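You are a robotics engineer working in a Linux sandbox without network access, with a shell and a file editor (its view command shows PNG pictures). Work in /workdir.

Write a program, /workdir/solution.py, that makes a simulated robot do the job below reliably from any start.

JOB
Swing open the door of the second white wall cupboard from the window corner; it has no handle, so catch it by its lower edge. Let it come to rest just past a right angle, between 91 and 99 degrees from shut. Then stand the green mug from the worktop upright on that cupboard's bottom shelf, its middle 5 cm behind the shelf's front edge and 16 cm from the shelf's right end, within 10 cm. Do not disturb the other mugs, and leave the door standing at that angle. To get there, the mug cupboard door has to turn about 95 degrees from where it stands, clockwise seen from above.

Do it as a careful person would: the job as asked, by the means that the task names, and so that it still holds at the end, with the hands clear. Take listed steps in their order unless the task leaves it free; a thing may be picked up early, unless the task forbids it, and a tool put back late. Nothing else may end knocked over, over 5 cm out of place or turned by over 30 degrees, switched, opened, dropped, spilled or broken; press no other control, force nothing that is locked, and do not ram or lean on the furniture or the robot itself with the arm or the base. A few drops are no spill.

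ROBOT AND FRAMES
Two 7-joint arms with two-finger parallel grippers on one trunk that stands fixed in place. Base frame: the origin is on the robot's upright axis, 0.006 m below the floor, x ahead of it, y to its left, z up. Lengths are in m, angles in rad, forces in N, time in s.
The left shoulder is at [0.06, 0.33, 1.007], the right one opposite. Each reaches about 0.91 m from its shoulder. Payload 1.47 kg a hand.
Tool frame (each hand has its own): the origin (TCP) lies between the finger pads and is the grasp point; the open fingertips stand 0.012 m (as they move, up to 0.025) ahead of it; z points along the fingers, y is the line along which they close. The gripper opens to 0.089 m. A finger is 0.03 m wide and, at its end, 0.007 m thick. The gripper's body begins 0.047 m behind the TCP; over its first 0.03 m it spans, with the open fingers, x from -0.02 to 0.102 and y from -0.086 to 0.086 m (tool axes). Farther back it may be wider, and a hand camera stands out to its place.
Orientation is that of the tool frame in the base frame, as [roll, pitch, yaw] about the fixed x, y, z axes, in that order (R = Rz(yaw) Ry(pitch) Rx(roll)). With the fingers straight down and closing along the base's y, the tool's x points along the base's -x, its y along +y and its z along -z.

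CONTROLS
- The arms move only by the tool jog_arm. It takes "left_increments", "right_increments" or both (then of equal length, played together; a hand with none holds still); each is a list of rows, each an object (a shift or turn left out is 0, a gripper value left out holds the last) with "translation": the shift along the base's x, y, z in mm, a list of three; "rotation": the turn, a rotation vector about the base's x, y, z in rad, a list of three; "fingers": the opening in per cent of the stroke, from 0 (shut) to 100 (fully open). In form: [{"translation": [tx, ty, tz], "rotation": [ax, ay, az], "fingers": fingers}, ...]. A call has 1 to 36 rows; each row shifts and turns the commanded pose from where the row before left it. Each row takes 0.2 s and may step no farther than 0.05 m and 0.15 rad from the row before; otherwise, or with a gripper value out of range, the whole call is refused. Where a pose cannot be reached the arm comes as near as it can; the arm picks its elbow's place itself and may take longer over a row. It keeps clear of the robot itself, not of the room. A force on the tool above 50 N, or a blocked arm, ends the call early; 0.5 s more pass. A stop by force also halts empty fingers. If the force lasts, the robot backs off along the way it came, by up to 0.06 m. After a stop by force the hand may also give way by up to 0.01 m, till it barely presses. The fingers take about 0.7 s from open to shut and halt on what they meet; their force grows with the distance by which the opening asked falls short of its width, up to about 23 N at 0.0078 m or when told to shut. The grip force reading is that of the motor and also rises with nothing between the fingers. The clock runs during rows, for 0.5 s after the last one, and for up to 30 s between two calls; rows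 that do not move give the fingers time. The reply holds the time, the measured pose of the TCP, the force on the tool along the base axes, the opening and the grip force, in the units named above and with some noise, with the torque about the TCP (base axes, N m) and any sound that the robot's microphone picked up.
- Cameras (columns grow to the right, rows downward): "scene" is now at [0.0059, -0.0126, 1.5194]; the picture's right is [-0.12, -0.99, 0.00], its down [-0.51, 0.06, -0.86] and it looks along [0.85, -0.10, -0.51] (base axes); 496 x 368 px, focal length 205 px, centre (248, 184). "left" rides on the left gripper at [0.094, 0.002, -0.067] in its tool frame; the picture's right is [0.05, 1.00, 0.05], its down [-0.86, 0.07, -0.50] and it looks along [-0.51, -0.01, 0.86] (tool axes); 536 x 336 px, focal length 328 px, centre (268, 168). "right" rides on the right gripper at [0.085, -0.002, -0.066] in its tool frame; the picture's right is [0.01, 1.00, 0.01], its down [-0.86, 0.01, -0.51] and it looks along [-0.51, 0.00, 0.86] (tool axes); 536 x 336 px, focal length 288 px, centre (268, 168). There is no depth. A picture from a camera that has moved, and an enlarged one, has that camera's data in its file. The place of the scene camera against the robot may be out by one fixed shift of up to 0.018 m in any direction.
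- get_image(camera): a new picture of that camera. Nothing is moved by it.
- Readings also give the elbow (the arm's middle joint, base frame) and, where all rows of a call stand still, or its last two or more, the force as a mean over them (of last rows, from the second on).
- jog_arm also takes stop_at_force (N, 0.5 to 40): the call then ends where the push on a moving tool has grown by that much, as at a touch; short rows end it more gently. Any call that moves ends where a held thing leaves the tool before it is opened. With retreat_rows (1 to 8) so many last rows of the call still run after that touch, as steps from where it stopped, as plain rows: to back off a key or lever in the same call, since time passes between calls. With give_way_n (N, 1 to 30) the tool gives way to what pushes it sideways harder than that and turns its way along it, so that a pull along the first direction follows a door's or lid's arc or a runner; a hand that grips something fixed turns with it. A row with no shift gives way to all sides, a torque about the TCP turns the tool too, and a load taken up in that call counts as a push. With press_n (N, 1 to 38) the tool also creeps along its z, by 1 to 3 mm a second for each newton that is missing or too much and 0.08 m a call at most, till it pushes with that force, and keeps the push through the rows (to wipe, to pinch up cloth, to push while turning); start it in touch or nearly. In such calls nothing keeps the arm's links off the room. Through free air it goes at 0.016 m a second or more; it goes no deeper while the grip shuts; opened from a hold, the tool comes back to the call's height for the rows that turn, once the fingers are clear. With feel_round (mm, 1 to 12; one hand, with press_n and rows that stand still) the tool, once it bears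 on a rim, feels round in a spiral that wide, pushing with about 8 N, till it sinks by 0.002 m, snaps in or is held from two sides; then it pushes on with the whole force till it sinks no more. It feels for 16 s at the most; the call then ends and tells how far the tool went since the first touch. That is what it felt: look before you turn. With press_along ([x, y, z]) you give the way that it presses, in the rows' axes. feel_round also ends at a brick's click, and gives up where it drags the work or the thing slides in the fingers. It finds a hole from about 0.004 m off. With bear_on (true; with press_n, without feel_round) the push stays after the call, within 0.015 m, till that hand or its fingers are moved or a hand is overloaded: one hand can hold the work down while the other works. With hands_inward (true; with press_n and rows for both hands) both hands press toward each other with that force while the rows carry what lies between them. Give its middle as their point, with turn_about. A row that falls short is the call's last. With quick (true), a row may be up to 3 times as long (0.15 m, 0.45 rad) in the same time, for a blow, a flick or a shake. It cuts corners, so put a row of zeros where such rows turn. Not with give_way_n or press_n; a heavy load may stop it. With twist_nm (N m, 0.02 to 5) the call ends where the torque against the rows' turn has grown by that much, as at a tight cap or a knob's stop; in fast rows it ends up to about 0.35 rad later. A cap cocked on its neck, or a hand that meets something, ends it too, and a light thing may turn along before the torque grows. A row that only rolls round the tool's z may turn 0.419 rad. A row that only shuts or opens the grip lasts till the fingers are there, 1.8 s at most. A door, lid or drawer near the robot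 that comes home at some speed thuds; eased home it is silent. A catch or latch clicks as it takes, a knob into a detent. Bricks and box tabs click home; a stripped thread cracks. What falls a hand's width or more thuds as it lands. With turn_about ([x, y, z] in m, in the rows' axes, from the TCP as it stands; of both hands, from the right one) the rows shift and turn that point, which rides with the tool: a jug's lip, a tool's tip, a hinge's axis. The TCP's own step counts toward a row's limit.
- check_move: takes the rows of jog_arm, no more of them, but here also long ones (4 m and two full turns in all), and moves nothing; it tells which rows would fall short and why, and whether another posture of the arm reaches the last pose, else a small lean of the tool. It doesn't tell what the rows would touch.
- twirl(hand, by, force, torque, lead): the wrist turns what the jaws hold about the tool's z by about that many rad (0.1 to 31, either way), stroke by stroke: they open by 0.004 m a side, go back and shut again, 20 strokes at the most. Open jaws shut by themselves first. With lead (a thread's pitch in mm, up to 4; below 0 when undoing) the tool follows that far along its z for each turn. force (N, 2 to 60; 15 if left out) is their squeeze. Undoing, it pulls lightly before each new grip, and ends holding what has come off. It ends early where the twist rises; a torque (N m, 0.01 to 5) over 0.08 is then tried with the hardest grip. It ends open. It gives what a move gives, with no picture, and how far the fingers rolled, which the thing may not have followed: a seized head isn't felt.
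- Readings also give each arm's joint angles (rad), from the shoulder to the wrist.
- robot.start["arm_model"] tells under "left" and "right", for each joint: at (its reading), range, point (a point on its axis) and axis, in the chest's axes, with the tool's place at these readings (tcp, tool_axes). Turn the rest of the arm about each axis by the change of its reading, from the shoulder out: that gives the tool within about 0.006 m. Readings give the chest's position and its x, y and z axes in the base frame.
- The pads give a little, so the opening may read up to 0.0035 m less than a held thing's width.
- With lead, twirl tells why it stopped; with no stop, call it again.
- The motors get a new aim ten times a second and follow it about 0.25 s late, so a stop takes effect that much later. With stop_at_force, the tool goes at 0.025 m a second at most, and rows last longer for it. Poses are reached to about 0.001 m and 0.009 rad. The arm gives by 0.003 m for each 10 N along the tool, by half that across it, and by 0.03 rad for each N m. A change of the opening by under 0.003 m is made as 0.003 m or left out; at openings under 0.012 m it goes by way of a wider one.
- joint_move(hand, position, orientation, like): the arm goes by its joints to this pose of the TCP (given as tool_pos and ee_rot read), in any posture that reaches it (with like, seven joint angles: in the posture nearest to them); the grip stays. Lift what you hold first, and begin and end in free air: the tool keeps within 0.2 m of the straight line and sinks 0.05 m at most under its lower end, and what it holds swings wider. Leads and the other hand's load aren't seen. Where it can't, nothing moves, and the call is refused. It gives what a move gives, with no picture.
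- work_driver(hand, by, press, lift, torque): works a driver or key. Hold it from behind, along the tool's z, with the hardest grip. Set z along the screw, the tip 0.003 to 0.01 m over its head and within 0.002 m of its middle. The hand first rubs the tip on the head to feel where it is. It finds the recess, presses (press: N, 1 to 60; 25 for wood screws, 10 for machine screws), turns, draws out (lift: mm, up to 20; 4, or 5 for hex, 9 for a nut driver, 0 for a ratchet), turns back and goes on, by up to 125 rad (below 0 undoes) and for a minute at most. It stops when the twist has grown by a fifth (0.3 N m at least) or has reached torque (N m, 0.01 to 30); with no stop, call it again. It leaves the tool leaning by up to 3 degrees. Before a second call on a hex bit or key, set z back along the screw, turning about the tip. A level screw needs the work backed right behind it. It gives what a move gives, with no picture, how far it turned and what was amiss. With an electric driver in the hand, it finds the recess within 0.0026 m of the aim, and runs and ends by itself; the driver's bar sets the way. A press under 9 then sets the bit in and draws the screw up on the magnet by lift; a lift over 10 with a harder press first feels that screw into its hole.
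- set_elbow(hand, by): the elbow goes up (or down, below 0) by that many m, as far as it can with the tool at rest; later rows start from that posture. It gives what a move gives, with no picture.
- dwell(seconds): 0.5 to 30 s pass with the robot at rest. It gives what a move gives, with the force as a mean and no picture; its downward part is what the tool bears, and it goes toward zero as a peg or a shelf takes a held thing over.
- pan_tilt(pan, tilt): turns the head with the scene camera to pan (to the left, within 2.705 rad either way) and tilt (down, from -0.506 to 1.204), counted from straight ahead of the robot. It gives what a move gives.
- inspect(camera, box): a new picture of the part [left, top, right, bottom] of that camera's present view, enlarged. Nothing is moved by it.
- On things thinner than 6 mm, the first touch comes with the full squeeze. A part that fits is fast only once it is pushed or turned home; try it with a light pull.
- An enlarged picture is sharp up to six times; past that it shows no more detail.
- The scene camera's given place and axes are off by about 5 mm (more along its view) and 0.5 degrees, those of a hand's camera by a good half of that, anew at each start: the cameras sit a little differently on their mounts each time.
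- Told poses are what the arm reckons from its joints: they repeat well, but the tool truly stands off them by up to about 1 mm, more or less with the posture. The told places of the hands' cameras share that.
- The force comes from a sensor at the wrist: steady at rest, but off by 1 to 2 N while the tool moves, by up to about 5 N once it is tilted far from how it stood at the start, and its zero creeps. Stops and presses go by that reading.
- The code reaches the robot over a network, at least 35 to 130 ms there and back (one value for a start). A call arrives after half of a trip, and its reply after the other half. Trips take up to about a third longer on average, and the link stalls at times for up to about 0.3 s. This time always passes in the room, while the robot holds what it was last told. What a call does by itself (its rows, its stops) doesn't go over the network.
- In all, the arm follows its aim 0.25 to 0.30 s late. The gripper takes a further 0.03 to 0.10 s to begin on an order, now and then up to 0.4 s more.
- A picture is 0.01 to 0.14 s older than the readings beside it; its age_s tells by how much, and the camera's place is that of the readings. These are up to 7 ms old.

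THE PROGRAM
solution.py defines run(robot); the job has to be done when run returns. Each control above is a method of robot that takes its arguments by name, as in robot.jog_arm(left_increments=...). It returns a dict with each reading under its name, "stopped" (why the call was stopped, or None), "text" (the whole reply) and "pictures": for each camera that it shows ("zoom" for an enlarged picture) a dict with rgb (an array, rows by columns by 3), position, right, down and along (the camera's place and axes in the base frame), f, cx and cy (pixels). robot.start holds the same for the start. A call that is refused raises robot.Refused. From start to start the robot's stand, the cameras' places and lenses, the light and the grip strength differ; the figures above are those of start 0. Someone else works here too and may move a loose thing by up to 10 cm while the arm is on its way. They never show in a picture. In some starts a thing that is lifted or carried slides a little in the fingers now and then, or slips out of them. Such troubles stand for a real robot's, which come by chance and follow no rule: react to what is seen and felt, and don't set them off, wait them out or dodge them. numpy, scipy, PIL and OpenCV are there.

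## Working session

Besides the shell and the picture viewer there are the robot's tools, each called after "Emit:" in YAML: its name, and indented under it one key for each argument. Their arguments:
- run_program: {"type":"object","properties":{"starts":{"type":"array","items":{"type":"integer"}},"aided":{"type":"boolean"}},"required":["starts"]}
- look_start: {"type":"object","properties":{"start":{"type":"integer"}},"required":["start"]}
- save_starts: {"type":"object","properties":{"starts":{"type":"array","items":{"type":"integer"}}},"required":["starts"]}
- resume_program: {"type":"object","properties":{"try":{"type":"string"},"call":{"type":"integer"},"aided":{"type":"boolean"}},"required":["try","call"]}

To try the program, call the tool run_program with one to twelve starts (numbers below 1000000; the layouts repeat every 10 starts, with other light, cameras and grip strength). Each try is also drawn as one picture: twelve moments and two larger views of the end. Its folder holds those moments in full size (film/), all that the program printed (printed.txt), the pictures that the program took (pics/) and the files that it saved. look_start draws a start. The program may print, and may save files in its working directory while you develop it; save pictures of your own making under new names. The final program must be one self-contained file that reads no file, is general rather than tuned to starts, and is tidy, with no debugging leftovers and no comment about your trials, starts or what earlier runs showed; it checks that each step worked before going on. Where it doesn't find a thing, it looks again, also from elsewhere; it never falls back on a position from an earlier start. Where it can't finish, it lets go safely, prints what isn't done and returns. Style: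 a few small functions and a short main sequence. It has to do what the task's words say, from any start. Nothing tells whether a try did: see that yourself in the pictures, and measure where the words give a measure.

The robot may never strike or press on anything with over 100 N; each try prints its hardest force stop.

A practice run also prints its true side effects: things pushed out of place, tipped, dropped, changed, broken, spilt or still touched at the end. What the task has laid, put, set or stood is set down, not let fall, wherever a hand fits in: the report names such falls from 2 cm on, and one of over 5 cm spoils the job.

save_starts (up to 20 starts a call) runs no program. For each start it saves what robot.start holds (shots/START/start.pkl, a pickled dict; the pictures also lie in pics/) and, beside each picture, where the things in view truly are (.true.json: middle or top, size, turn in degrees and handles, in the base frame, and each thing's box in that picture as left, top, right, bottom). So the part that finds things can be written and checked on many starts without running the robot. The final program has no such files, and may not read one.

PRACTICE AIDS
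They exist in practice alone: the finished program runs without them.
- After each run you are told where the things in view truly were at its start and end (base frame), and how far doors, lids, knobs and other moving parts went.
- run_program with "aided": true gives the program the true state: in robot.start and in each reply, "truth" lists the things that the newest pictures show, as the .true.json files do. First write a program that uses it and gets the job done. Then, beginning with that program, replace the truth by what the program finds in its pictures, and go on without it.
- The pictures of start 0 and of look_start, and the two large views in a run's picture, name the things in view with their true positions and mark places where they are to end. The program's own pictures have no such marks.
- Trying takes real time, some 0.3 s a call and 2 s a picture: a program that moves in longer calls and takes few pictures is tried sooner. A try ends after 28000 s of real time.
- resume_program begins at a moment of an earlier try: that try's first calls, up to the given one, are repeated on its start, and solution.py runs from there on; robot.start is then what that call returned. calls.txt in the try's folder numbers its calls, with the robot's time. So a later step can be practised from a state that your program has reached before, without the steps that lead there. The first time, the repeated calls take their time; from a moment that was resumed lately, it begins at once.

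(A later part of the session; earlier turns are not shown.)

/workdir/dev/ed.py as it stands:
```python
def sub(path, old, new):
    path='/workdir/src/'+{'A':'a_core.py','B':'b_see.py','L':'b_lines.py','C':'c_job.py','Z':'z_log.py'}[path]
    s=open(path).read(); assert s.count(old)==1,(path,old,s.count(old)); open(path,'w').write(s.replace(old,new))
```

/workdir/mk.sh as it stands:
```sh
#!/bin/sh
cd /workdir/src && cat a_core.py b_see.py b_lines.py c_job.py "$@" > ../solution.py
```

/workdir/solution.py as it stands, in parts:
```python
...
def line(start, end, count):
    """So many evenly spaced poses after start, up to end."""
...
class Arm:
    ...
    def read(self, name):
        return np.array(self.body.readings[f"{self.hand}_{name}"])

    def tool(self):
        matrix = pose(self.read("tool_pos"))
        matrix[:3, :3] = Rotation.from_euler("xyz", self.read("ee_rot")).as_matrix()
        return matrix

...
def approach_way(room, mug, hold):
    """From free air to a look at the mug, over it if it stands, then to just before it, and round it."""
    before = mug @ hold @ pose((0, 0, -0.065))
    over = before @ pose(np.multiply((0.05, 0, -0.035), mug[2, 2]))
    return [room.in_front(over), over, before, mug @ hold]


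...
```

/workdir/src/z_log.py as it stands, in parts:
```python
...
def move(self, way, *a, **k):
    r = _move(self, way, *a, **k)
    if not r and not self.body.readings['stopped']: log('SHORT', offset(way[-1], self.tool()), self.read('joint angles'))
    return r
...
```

```bash
cd /workdir && python3 - <<'E'
import glob,cv2,numpy as np,os
rows=[]
for s in (322,366,377,344,388):
    fs=sorted(glob.glob(f'runs/054_start{s}/pics/*_right.png'))[2:9]
    ims=[]
    for f in fs:
        im=cv2.resize(cv2.imread(f),(268,168),interpolation=cv2.INTER_AREA)
        cv2.putText(im,f"{s} {os.path.basename(f)[:3]}",(3,14),0,0.5,(0,255,255),1)
        ims.append(im)
    rows.append(np.hstack(ims))
cv2.imwrite('dev/m054.png',np.vstack(rows))
E
python3 - <<'E'
import numpy as np
# start: door middle shut, door middle at end, door angle, mug end, blue mug, white mug
D={300:([0.828,-0.242],[0.79,0.158],93.0,[0.809,-0.397]),
311:([0.386,-0.839],[0.676,-0.553],94.5,[0.287,-0.918]),
322:([0.423,-0.829],[0.697,-0.529],94.2,[0.326,-0.912]),
333:([0.812,-0.327],[0.822,0.081],94.8,[0.795,-0.444]),
344:([0.441,-0.833],[0.714,-0.529],95.0,[0.354,-0.91]),
355:([0.43,-0.728],[0.697,-0.419],95.0,[0.333,-0.822]),
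366:([0.767,-0.417],[0.812,-0.012],94.6,[0.743,-0.541]),
377:([0.39,-0.798],[0.658,-0.49],94.9,[0.307,-0.878]),
388:([0.523,-0.748],[0.788,-0.44],94.2,[0.43,-0.838]),
399:([0.347,-0.799],[0.633,-0.508],94.8,[0.25,-0.881]),
604213:([0.812,-0.327],[0.825,0.083],95.6,[0.778,-0.468]),
771458:([0.523,-0.748],[0.792,-0.44],95.1,[0.429,-0.834])}
for s,(a,b,ang,m) in D.items():
    a,b,m=map(np.array,(a,b,m)); t=-np.radians(ang); R=np.array([[np.cos(t),-np.sin(t)],[np.sin(t),np.cos(t)]])
    h=np.linalg.solve(np.eye(2)-R,b-R@a)
    left=(h-a)/np.linalg.norm(h-a); inw=np.array([left[1],-left[0]])
    x=(m-a)@inw+0.01; y=(m-a)@left-0.555/2
    bf=x-0.03; fe=y-(0.02-0.555)
    print(s,"behind front %.1f cm, from right end %.1f cm, off %.1f cm"%(100*bf,100*fe,100*np.hypot(bf-.05,fe-.16)))
E
```

```text
300 behind front 6.1 cm, from right end 12.4 cm, off 3.8 cm
311 behind front 5.6 cm, from right end 15.6 cm, off 0.7 cm
322 behind front 5.5 cm, from right end 15.4 cm, off 0.8 cm
333 behind front 4.9 cm, from right end 16.2 cm, off 0.2 cm
344 behind front 4.8 cm, from right end 16.3 cm, off 0.4 cm
355 behind front 6.2 cm, from right end 15.0 cm, off 1.6 cm
366 behind front 5.8 cm, from right end 15.8 cm, off 0.8 cm
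377 behind front 5.0 cm, from right end 16.6 cm, off 0.6 cm
388 behind front 5.9 cm, from right end 15.5 cm, off 1.0 cm
399 behind front 5.7 cm, from right end 15.6 cm, off 0.8 cm
604213 behind front 5.4 cm, from right end 13.2 cm, off 2.8 cm
771458 behind front 5.5 cm, from right end 15.4 cm, off 0.7 cm
```

View /workdir/dev/m054.png

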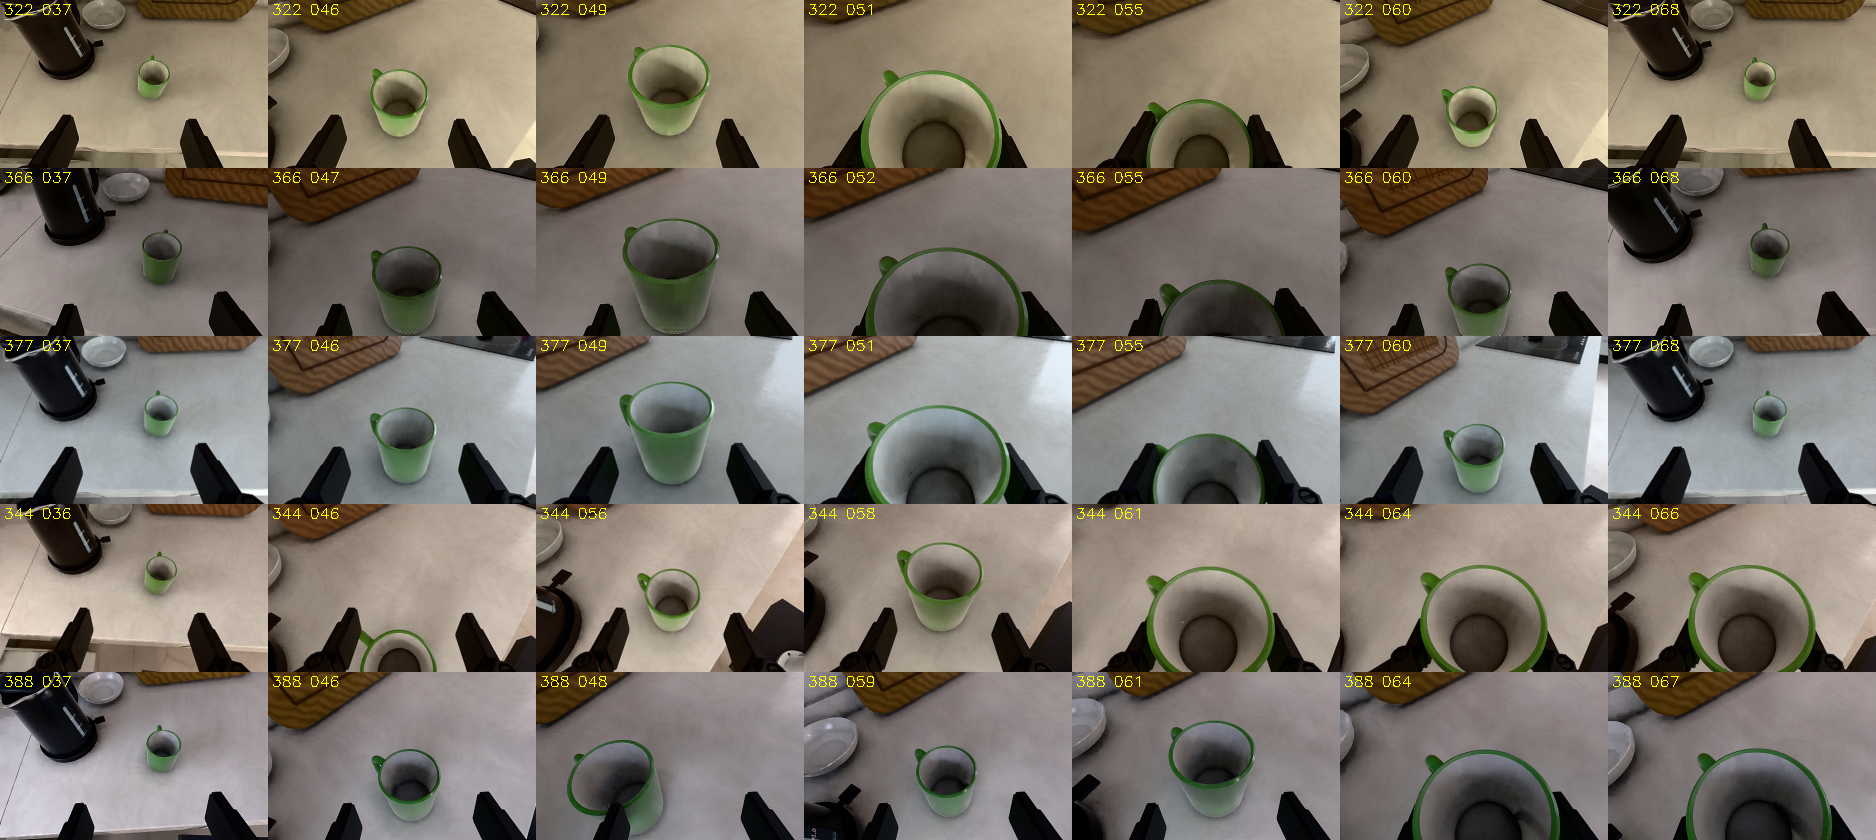

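```bash
cd /workdir && cat dev/lg.sh; cat src/z_log.py; sed -n 28,48p runs/054_start388/calls.txt; cat dev/ed.py
```

```text
#!/bin/sh
# the mug part of a log, without the routine lines
for s in "$@"; do echo "== $s"; sed -n '/see_door/,$p' /workdir/runs/$s/log.txt | grep -v "  rest" | sed "s/stopped in row//; s/the force on the tool changed by as much as was asked; the commanded pose now/touch/; s/see_mug ('//; s/', '/ /" | cut -c1-120; done


# ---- development logging (not part of the final program)
import pickle, time, traceback
np.set_printoptions(precision=3, suppress=True, linewidth=170)
LOG = open('log.txt', 'w'); STATE = {'n': 0, 'body': None, 'room': None}
def log(*a): print('%6.1f' % (STATE['body'].readings.get('time', 0) if STATE['body'] else 0), *a, file=LOG, flush=True)
def loc(m):
    if m is None or STATE['room'] is None: return m
    L = inv(STATE['room'].frame) @ m
    return '%s x%s z%s' % (L[:3, 3], L[:3, 0].round(2), L[:3, 2].round(2))
_call = Body.call
def call(self, control, **a):
    STATE['body'] = self
    q = self.right.read('joint angles')
    r = _call(self, control, **a)
    if r['stopped']: log('STOP', r['stopped'][:110], self.right.read('wrist_force'))
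    if control == 'get_image':
        STATE['n'] += 1
        pickle.dump((r['pictures'][a['camera']], r.get('truth'), {k: v for k, v in self.readings.items() if k not in ('pictures', 'truth')}, {'frame': STATE['room'] and STATE['room'].frame}), open('%02d_%s.pkl' % (STATE['n'], a['camera']), 'wb'))
    return r
Body.call = call
def wrap(name, show):
    f = globals()[name]
    def g(*a, **k):
        r = f(*a, **k); log(name, show(r, *a)); return r
    globals()[name] = g
def fr(F): return None if F is None else (F[:3, 3], round(float(np.degrees(np.arctan2(F[1, 0], F[0, 0]))), 2))
def setroom(r, *a): STATE['room'] = r; return ''
wrap('see_cupboard', lambda r, *a: fr(r)); wrap('find_cupboard', setroom)
wrap('see_corner', lambda r, v, f: (fr(f), fr(r))); wrap('see_door', lambda r, *a: r)
wrap('see_mug', lambda r, *a: ('pic %d' % STATE['n'], loc(r)))
wrap('plan', lambda r, arm, *a: (arm.hand, round(float(r[0]), 1), int(r[1])))
wrap('take_mug', lambda r, arm, room: ('hold', r[1][:3, 2].round(2), 'width', float(arm.read('width')), 'in', loc(r[0][-1] @ r[1])))
wrap('let_go', lambda r, arm, *a: loc(arm.tool())); wrap('close_in', lambda r, *a: r[1]); wrap('carry', lambda r, arm, *a: loc(arm.tool()))
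_touch = Arm.touch
def touch(self, goal, beyond):
    r = _touch(self, goal, beyond); log('touch', r, offset(goal, self.tool())[0]); return r
Arm.touch = touch
_move = Arm.move
def move(self, way, *a, **k):
    r = _move(self, way, *a, **k)
    if not r and not self.body.readings['stopped']: log('SHORT', offset(way[-1], self.tool()), self.read('joint angles'))
    return r
Arm.move = move

_forecast = forecast
def forecast(arm, room, leads, ways, swing_to):
    r = _forecast(arm, room, leads, ways, swing_to)
    if len(leads) == 1: log('   rest', r.round(1), arm.read('joint angles'))
    return r
_swing = swing
def swing(body, room):
    _swing(body, room); log('swung', loc(body.right.tool()), loc(body.left.tool()))
28 96.6 s jog_arm
29 98.3 s jog_arm
30 101.0 s jog_arm
31 101.9 s jog_arm
32 102.0 s get_image
33 106.1 s jog_arm
34 106.3 s get_image
35 108.7 s jog_arm
36 114.0 s jog_arm
37 115.9 s jog_arm
38 117.7 s jog_arm
39 119.6 s jog_arm
40 122.2 s jog_arm
41 123.1 s jog_arm
42 123.3 s get_image
43 127.2 s jog_arm
44 127.3 s get_image
45 131.2 s jog_arm
46 131.3 s get_image
47 134.1 s jog_arm
48 135.3 s jog_arm
def sub(path, old, new):
    path='/workdir/src/'+{'A':'a_core.py','B':'b_see.py','L':'b_lines.py','C':'c_job.py','Z':'z_log.py'}[path]
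    s=open(path).read(); assert s.count(old)==1,(path,old,s.count(old)); open(path,'w').write(s.replace(old,new))
```

```bash
cd /workdir && for d in runs/037_* runs/038_* runs/053_*; do n=$(wc -l < $d/calls.txt); [ $n -gt 63 ] && echo "$d $n"; done; cat runs/053_start68/printed.txt | cut -c1-200 | head -60
```

```text
runs/038_start11976 71
runs/038_start13087 71
runs/038_start46310 65
runs/038_start7643 72
runs/038_start8754 121
runs/053_start142 69
runs/053_start153 69
runs/053_start164 77
runs/053_start175 71
runs/053_start186 69
runs/053_start68 88
Done: the mug stands on the shelf and the door at 96 degrees.
```

```bash
cd /workdir && for s in 038_start11976 038_start13087 038_start7643 053_start142 053_start153 053_start164 053_start175 053_start186; do dev/lg.sh $s | sed -n '1p;/see_mug/,/close_in/p' | sed '/close_in/q' | cut -c1-110; done
```

```text
== 038_start11976
== 038_start13087
== 038_start7643
== 053_start142
== 053_start153
== 053_start164
== 053_start175
== 053_start186
```

```bash
cd /workdir && for s in 038_start11976 038_start13087 038_start7643 053_start142 053_start153 053_start164 053_start175 053_start186; do echo == $s; grep -E "see_mug|close_in|STOP" runs/$s/log.txt | sed -n '/see_mug/,$p' | sed '/close_in/q' | cut -c1-110; done
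```

```text
== 038_start11976
  76.2 see_mug ('pic 4', '[-0.12  -0.56  -0.424] x[ 1.   -0.08 -0.  ] z[0.   0.01 1.  ]')
  91.6 see_mug ('pic 5', '[-0.193 -0.587 -0.426] x[ 0.98 -0.19 -0.02] z[ 0.02 -0.    1.  ]')
  93.3 close_in False
== 038_start13087
  76.8 see_mug ('pic 4', '[-0.123 -0.559 -0.424] x[ 1.   -0.03 -0.04] z[ 0.04 -0.01  1.  ]')
  89.0 see_mug ('pic 5', '[-0.122 -0.557 -0.422] x[ 1.   -0.03 -0.  ] z[ 0.   -0.01  1.  ]')
  92.8 see_mug ('pic 6', '[-0.171 -0.588 -0.422] x[ 0.99 -0.13 -0.02] z[ 0.02 -0.01  1.  ]')
  95.4 close_in False
== 038_start7643
  76.1 see_mug ('pic 4', '[-0.115 -0.556 -0.432] x[ 1.    0.02 -0.02] z[0.02 0.01 1.  ]')
  96.1 see_mug ('pic 5', '[-0.08  -0.612 -0.43 ] x[ 1.   -0.08 -0.01] z[ 0.01 -0.    1.  ]')
  97.8 close_in False
== 053_start142
  87.5 see_mug ('pic 4', '[-0.117 -0.555 -0.428] x[ 0.99  0.1  -0.01] z[ 0.01 -0.01  1.  ]')
 102.8 see_mug ('pic 5', '[-0.073 -0.496 -0.429] x[ 1.    0.02 -0.  ] z[ 0.   -0.01  1.  ]')
 104.7 close_in False
== 053_start153
  88.5 see_mug ('pic 4', '[-0.121 -0.553 -0.426] x[ 1.    0.02 -0.01] z[ 0.01 -0.    1.  ]')
 107.8 see_mug ('pic 5', '[-0.047 -0.603 -0.426] x[ 1.   -0.   -0.01] z[0.01 0.   1.  ]')
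 109.4 close_in False
== 053_start164
  90.2 see_mug ('pic 4', '[-0.119 -0.557 -0.422] x[ 0.99  0.1  -0.01] z[ 0.02 -0.02  1.  ]')
 105.4 see_mug ('pic 5', '[-0.12  -0.557 -0.423] x[ 1.   -0.03 -0.01] z[ 0.01 -0.01  1.  ]')
 108.7 STOP stopped in row 6 (right hand): the force on the tool changed by as much as was asked; the commande
 108.7 see_mug ('pic 6', None)
 110.8 close_in False
== 053_start175
  88.4 see_mug ('pic 4', '[-0.126 -0.558 -0.419] x[ 1.   -0.01 -0.02] z[ 0.02 -0.01  1.  ]')
 102.6 see_mug ('pic 5', '[-0.125 -0.556 -0.419] x[ 1.   -0.01 -0.  ] z[0. 0. 1.]')
 106.4 see_mug ('pic 6', '[-0.086 -0.588 -0.418] x[ 1.   -0.06 -0.  ] z[ 0. -0.  1.]')
 108.8 close_in False
== 053_start186
  86.4 see_mug ('pic 4', '[-0.121 -0.557 -0.426] x[ 1.   -0.09 -0.01] z[0.01 0.   1.  ]')
 106.5 see_mug ('pic 5', '[-0.059 -0.538 -0.424] x[ 1.   -0.01 -0.01] z[ 0.01 -0.    1.  ]')
 108.1 close_in False
```

```bash
cd /workdir && cp solution.py old/solution_054.py && cd dev && python3 - <<'E'
from ed import sub
sub('C','''    """Bring the fingers round the mug, looking after each step; gives its last pose and whether they are there."""
    passed = [arm.tool()]
    for step, slack in enumerate((0.025, 0.007, 0.01), 1):
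        reached = arm.move([approach_way(room, mug, hold)[step]], 0.01, stop_at_force=5)
''','''    """Bring the fingers round the mug, looking after each short step; gives its last pose and whether they are there."""
    passed = [arm.tool()]
    for leg, steps_left, slack in ((1, 1, 0.025), (2, 3, 0.015), (2, 2, 0.015), (2, 1, 0.007), (3, 1, 0.01)):
        steps = line(arm.tool(), approach_way(room, mug, hold)[leg], steps_left)
        reached = arm.move(steps[:1], 0.01, stop_at_force=5)
''')
E
cd .. && ./mk.sh z_log.py
```

```text
(no output)
```

Emit:
run_program:
  starts: [388,164,175,13087]

```text
start 388: the program ran to its end; ended at 162 s after 65 calls; force stops 0; side effects: none; picture: runs/055_start388/film.png
truly, at the start (base frame, m): mug cupboard door middle [0.523, -0.748, 1.796], turned to 0.0 degrees (shut 0.0, open 100.0); mug middle [0.235, -0.661, 0.963], turned -85.0 degrees
truly, at the end (base frame, m): mug cupboard door middle [0.787, -0.44, 1.796], turned to 94.1 degrees (shut 0.0, open 100.0); mug middle [0.436, -0.829, 1.406], turned -13.0 degrees; teacup middle [0.372, -0.839, 1.686], turned -162.0 degrees; mug middle [0.567, -0.817, 1.406], turned -174.0 degrees; teacup middle [0.557, -0.819, 1.686], turned -177.0 degrees; mug middle [0.414, -0.944, 1.406], turned -176.0 degrees; teacup middle [0.398, -0.965, 1.686], turned -130.0 degrees; teacup middle [0.534, -0.918, 1.686], turned 139.0 degrees; mug middle [0.574, -0.932, 1.406], turned -174.0 degrees; kettle lid middle [0.522, -0.732, 1.131], turned to -0.0 degrees (shut 0.0, open 82.0); mug middle [0.722, -0.803, 1.406], turned -175.0 degrees; teacup middle [0.707, -0.818, 1.686], turned 178.0 degrees
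truly, parts that move: mug cupboard door turns from 0 (shut) to 100 (open) degrees: 0 at the start, 0 to 94.1 on the way, 94.1 at the end; kettle lid turns from 0 (shut) to 82 (open) degrees: -0 at the start, -0 to -0 on the way, -0 at the end; kettle switch turns from 0 (shut) to 14 (open) degrees: 0 at the start, 0 to 0 on the way, 0 at the end
Done: the mug stands on the shelf and the door at 94 degrees.

start 164: the program ran to its end; ended at 150 s after 65 calls; force stops 0; side effects: none; picture: runs/055_start164/film.png
truly, at the start (base frame, m): mug cupboard door middle [0.441, -0.833, 1.792], turned to 0.0 degrees (shut 0.0, open 100.0); mug middle [0.154, -0.742, 0.958], turned -86.0 degrees
truly, at the end (base frame, m): mug cupboard door middle [0.713, -0.529, 1.792], turned to 94.8 degrees (shut 0.0, open 100.0); mug middle [0.353, -0.916, 1.401], turned -13.0 degrees; teacup middle [0.287, -0.912, 1.682], turned -165.0 degrees; mug middle [0.484, -0.902, 1.401], turned -175.0 degrees; teacup middle [0.474, -0.904, 1.682], turned -178.0 degrees; mug middle [0.33, -1.028, 1.401], turned -177.0 degrees; mug middle [0.49, -1.017, 1.401], turned -175.0 degrees; teacup middle [0.468, -1.021, 1.682], turned 129.0 degrees; mug middle [0.639, -0.891, 1.401], turned -176.0 degrees; kettle lid middle [0.44, -0.817, 1.127], turned to -0.0 degrees (shut 0.0, open 82.0); teacup middle [0.637, -0.894, 1.682], turned -174.0 degrees
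truly, parts that move: mug cupboard door turns from 0 (shut) to 100 (open) degrees: 0 at the start, 0 to 94.8 on the way, 94.8 at the end; kettle lid turns from 0 (shut) to 82 (open) degrees: -0 at the start, -0 to -0 on the way, -0 at the end; kettle switch turns from 0 (shut) to 14 (open) degrees: 0 at the start, 0 to 0 on the way, 0 at the end
Done: the mug stands on the shelf and the door at 95 degrees.

start 175: the program ran to its end; ended at 170 s after 77 calls; force stops 0; side effects: none; picture: runs/055_start175/film.png
truly, at the start (base frame, m): mug cupboard door middle [0.43, -0.728, 1.781], turned to 0.0 degrees (shut 0.0, open 100.0); mug middle [0.141, -0.643, 0.947], turned -85.0 degrees; kettle lid middle [0.428, -0.713, 1.116], turned to -0.0 degrees (shut 0.0, open 82.0)
truly, at the end (base frame, m): mug cupboard door middle [0.697, -0.419, 1.781], turned to 95.1 degrees (shut 0.0, open 100.0); mug middle [0.341, -0.826, 1.39], turned -33.0 degrees; teacup middle [0.272, -0.817, 1.671], turned -149.0 degrees; mug middle [0.474, -0.797, 1.39], turned -174.0 degrees; teacup middle [0.449, -0.8, 1.671], turned 163.0 degrees; mug middle [0.322, -0.925, 1.39], turned -176.0 degrees; mug middle [0.482, -0.912, 1.39], turned -173.0 degrees; teacup middle [0.379, -0.944, 1.671], turned -148.0 degrees; teacup middle [0.603, -0.786, 1.671], turned -157.0 degrees; mug middle [0.629, -0.783, 1.39], turned -175.0 degrees; kettle lid middle [0.428, -0.713, 1.116], turned to -0.0 degrees (shut 0.0, open 82.0)
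truly, parts that move: mug cupboard door turns from 0 (shut) to 100 (open) degrees: 0 at the start, 0 to 95.1 on the way, 95.1 at the end; kettle lid turns from 0 (shut) to 82 (open) degrees: -0 at the start, -0 to -0 on the way, -0 at the end; kettle switch turns from 0 (shut) to 14 (open) degrees: 0 at the start, 0 to 0 on the way, 0 at the end
Done: the mug stands on the shelf and the door at 94 degrees.

start 13087: the program ran to its end; ended at 262 s after 135 calls; force stops 0; side effects: none; picture: runs/055_start13087/film.png
truly, at the start (base frame, m): mug cupboard door middle [0.39, -0.798, 1.793], turned to 0.0 degrees (shut 0.0, open 100.0); mug middle [0.102, -0.712, 0.96], turned -85.0 degrees
truly, at the end (base frame, m): mug cupboard door middle [0.656, -0.49, 1.793], turned to 94.4 degrees (shut 0.0, open 100.0); mug middle [0.302, -0.889, 1.403], turned -40.0 degrees; mug middle [0.434, -0.867, 1.403], turned -174.0 degrees; teacup middle [0.232, -0.905, 1.684], turned -136.0 degrees; teacup middle [0.406, -0.887, 1.684], turned -138.0 degrees; mug middle [0.281, -0.995, 1.403], turned -176.0 degrees; teacup middle [0.306, -0.995, 1.684], turned -135.0 degrees; mug middle [0.441, -0.982, 1.403], turned -174.0 degrees; mug middle [0.589, -0.854, 1.403], turned -175.0 degrees; teacup middle [0.557, -0.871, 1.684], turned 172.0 degrees; kettle lid middle [0.389, -0.783, 1.129], turned to -0.0 degrees (shut 0.0, open 82.0)
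truly, parts that move: mug cupboard door turns from 0 (shut) to 100 (open) degrees: 0 at the start, 0 to 94.4 on the way, 94.4 at the end; kettle lid turns from 0 (shut) to 82 (open) degrees: -0 at the start, -0 to -0 on the way, -0 at the end; dishwasher power button slides from 0 (shut) to 2 (open) mm: -0 at the start, -0 to -0 on the way, -0 at the end; kettle switch turns from 0 (shut) to 14 (open) degrees: 0 at the start, 0 to 0 on the way, 0 at the end
Done: the mug stands on the shelf and the door at 94 degrees.
```

```bash
cd /workdir && for s in 055_start388 055_start175; do echo == $s; grep -E "see_mug|close_in|STOP" runs/$s/log.txt | sed -n '/see_mug/,$p' | sed '/close_in True/q' | cut -c1-110; done; dev/lg.sh 055_start13087
```

```text
== 055_start388
  84.4 see_mug ('pic 4', '[-0.116 -0.559 -0.427] x[ 1.    0.01 -0.01] z[ 0.01 -0.    1.  ]')
 111.6 see_mug ('pic 5', '[-0.119 -0.554 -0.427] x[ 1.    0.01 -0.01] z[0.01 0.01 1.  ]')
 113.8 see_mug ('pic 6', '[-0.119 -0.554 -0.426] x[ 1.   -0.02 -0.01] z[0.01 0.01 1.  ]')
 116.0 see_mug ('pic 7', '[-0.119 -0.554 -0.426] x[ 1.   -0.02 -0.  ] z[0. 0. 1.]')
 118.2 see_mug ('pic 8', '[-0.118 -0.554 -0.426] x[ 1.   -0.02  0.  ] z[0. 0. 1.]')
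 122.2 see_mug ('pic 9', '[-0.119 -0.551 -0.425] x[ 1.   -0.02 -0.01] z[ 0.01 -0.03  1.  ]')
 122.2 close_in True
== 055_start175
  88.8 see_mug ('pic 4', '[-0.126 -0.558 -0.419] x[ 1.   -0.01 -0.03] z[ 0.03 -0.01  1.  ]')
 103.0 see_mug ('pic 5', '[-0.125 -0.556 -0.418] x[ 1.   -0.01 -0.01] z[0.01 0.   1.  ]')
 105.1 see_mug ('pic 6', '[-0.125 -0.556 -0.418] x[ 1.   -0.01 -0.  ] z[ 0. -0.  1.]')
 107.2 see_mug ('pic 7', '[-0.087 -0.606 -0.418] x[ 1.   -0.07 -0.01] z[ 0.01 -0.    1.  ]')
 109.3 close_in False
 123.2 see_mug ('pic 8', '[-0.086 -0.605 -0.419] x[ 1.   -0.05 -0.  ] z[ 0.   -0.01  1.  ]')
 125.3 see_mug ('pic 9', '[-0.086 -0.605 -0.419] x[ 1.   -0.05 -0.  ] z[ 0.   -0.01  1.  ]')
 127.4 see_mug ('pic 10', '[-0.086 -0.605 -0.419] x[ 1.   -0.05  0.  ] z[-0.   -0.01  1.  ]')
 129.4 see_mug ('pic 11', '[-0.086 -0.606 -0.419] x[ 1.   -0.05  0.  ] z[-0. -0.  1.]')
 133.3 see_mug ('pic 12', '[-0.087 -0.605 -0.418] x[ 1.   -0.05  0.  ] z[-0.   -0.01  1.  ]')
 133.3 close_in True
== 055_start13087
  70.7 see_door 93.75
  72.5 plan ('right', 1.3, 1)
  89.0 pic 4 [-0.122 -0.559 -0.423] x[ 1.   -0.03 -0.04] z[ 0.04 -0.01  1.  ]')
  89.0 plan ('right', 3.1, 12)
 101.1 pic 5 [-0.122 -0.557 -0.422] x[ 1.   -0.03 -0.01] z[ 0.01 -0.01  1.  ]')
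 103.3 pic 6 [-0.122 -0.557 -0.422] x[ 1.   -0.03 -0.  ] z[ 0.   -0.01  1.  ]')
 105.5 pic 7 [-0.035 -0.549 -0.421] x[ 1.    0.01 -0.01] z[ 0.01 -0.01  1.  ]')
 107.9 close_in False
 107.9 plan ('right', 4.2, 30)
 123.7 pic 8 [-0.031 -0.55  -0.422] x[ 1.    0.01 -0.01] z[ 0.01 -0.01  1.  ]')
 125.9 pic 9 [-0.03  -0.55  -0.422] x[ 1.    0.01 -0.01] z[ 0.01 -0.01  1.  ]')
 128.1 pic 10 [-0.03  -0.55  -0.422] x[ 1.    0.01 -0.01] z[ 0.01 -0.01  1.  ]')
 130.2 pic 11 [-0.03  -0.551 -0.421] x[ 1.    0.01 -0.  ] z[ 0. -0.  1.]')
 134.2 pic 12 [-0.031 -0.55  -0.42 ] x[ 1.    0.01 -0.01] z[ 0.01 -0.01  1.  ]')
 134.2 close_in True
 136.6 take_mug ('hold', array([ 0.71, -0.6 , -0.37]), 'width', 0.0792, 'in [ 0.078 -0.39   0.084] x[0.37 0.   0.93] z[ 
 137.6 pic 13 [-0.039 -0.547 -0.42 ] x[ 1.    0.   -0.03] z[ 0.03 -0.04  1.  ]')
 139.6 STOP  3 (right hand): touch l [ 0.  -0.2 -0.2]
 139.6 touch True [-0.     0.007 -0.   ]
 143.1 let_go [-0.14  -0.503 -0.24 ] x[ 0.3  -0.24  0.92] z[ 0.72 -0.58 -0.38]
 143.1 carry [-0.14  -0.503 -0.24 ] x[ 0.3  -0.24  0.92] z[ 0.72 -0.58 -0.38]
 143.1 pic 14', None)
 144.1 plan ('right', 0.4, 1)
 153.3 pic 15 [-0.036 -0.551 -0.424] x[ 1.   -0.01 -0.02] z[ 0.02 -0.01  1.  ]')
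 153.3 plan ('right', 3.8, 30)
 168.8 pic 16 [-0.037 -0.549 -0.422] x[ 1.   -0.01 -0.  ] z[ 0.   -0.01  1.  ]')
 170.9 pic 17 [-0.037 -0.55  -0.422] x[ 1.   -0.01 -0.  ] z[ 0.   -0.01  1.  ]')
 173.1 pic 18 [-0.037 -0.55  -0.422] x[ 1.   -0.01 -0.  ] z[ 0.   -0.01  1.  ]')
 175.1 pic 19 [-0.038 -0.55  -0.422] x[ 1.   -0.01 -0.01] z[ 0.01 -0.    1.  ]')
 178.9 pic 20 [-0.039 -0.548 -0.421] x[ 1.    0.01 -0.01] z[ 0.01 -0.02  1.  ]')
 178.9 close_in True
 181.2 take_mug ('hold', array([ 0.71, -0.6 , -0.37]), 'width', 0.0792, 'in [ 0.078 -0.39   0.084] x[0.37 0.   0.93] z[ 
 182.2 pic 21 [-0.047 -0.545 -0.42 ] x[ 1.   -0.   -0.03] z[ 0.02 -0.03  1.  ]')
 184.1 STOP  3 (right hand): touch l [-0.4  0.   0.6]
 184.1 touch True [0.001 0.009 0.001]
 187.6 let_go [-0.141 -0.501 -0.24 ] x[ 0.28 -0.23  0.93] z[ 0.71 -0.6  -0.37]
 187.6 carry [-0.141 -0.501 -0.24 ] x[ 0.28 -0.23  0.93] z[ 0.71 -0.6  -0.37]
 187.6 pic 22', None)
 188.5 plan ('right', 0.4, 1)
 197.6 pic 23 [-0.044 -0.55  -0.424] x[ 1.   -0.01 -0.02] z[ 0.02 -0.01  1.  ]')
 197.6 plan ('right', 3.8, 30)
 212.2 pic 24 [-0.044 -0.548 -0.422] x[ 1.   -0.01  0.  ] z[-0. -0.  1.]')
 214.3 pic 25 [-0.045 -0.548 -0.422] x[ 1.   -0.01 -0.  ] z[ 0.   -0.01  1.  ]')
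 216.3 pic 26 [-0.045 -0.548 -0.422] x[ 1.   -0.01 -0.  ] z[ 0.   -0.01  1.  ]')
 218.4 pic 27 [-0.045 -0.549 -0.422] x[ 1.   -0.01 -0.01] z[ 0.01 -0.    1.  ]')
 222.4 pic 28 [-0.045 -0.547 -0.42 ] x[ 1.   -0.01 -0.01] z[ 0.01 -0.01  1.  ]')
 222.4 close_in True
 224.9 take_mug ('hold', array([ 0.71, -0.6 , -0.37]), 'width', 0.0792, 'in [ 0.078 -0.39   0.084] x[0.37 0.   0.93] z[ 
 225.9 pic 29 [-0.048 -0.551 -0.391] x[ 1.   -0.03 -0.02] z[ 0.02 -0.02  1.  ]')
 228.4 pic 30 [-0.139 -0.549 -0.351] x[ 1.   -0.01 -0.  ] z[0. 0. 1.]')
 230.8 pic 31 [-0.135 -0.517 -0.271] x[ 0.99  0.13 -0.  ] z[0. 0. 1.]')
 233.2 pic 32 [-0.132 -0.485 -0.194] x[ 0.95  0.32 -0.01] z[ 0.01 -0.    1.  ]')
 235.6 pic 33 [-0.128 -0.453 -0.111] x[ 0.92  0.4  -0.01] z[0.01 0.   1.  ]')
 238.2 pic 34 [-0.124 -0.423 -0.032] x[ 0.85  0.53 -0.01] z[0.   0.01 1.  ]')
 240.7 pic 35 [-0.12  -0.389  0.048] x[0.77 0.64 0.  ] z[-0. -0.  1.]')
 246.2 pic 36 [-0.021 -0.391  0.048] x[ 0.73  0.68 -0.01] z[ 0.02 -0.    1.  ]')
 251.6 pic 37 [ 0.079 -0.39   0.048] x[ 0.74  0.67 -0.01] z[ 0.02 -0.    1.  ]')
 255.5 STOP  13 (right hand): touch  [-0.2  0.3 -1.2]
 255.5 touch True [0.    0.001 0.011]
 259.8 let_go [-0.14  -0.377  0.176] x[ 0.31 -0.04  0.95] z[ 0.94 -0.11 -0.31]
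 259.8 carry [-0.14  -0.377  0.176] x[ 0.31 -0.04  0.95] z[ 0.94 -0.11 -0.31]
 259.8 pic 38 [ 0.079 -0.391  0.021] x[ 0.73  0.69 -0.01] z[0.01 0.   1.  ]')
 261.7 see_door 93.5
```

```bash
cd /workdir && ./mk.sh && grep -c "pickle\|LOG" solution.py; tail -16 solution.py; python3 -c "import ast;ast.parse(open('solution.py').read())"
```

```text
0


def run(robot):
    body = Body(robot)
    left_to_do = "the door and the mug"
    try:
        room = find_cupboard(body)
        open_door(body, room)
        left_to_do = "the mug"
        shelve_mug(body.right, room)
        left_to_do = "the door"
        room.door = find_door(body, room)
        open_door(body, room)
        print(f"Done: the mug stands on the shelf and the door at {room.door:.0f} degrees.")
    except (Unfinished, robot.Refused) as reason:
        print(f"Not done: {left_to_do}; {reason}.")
```

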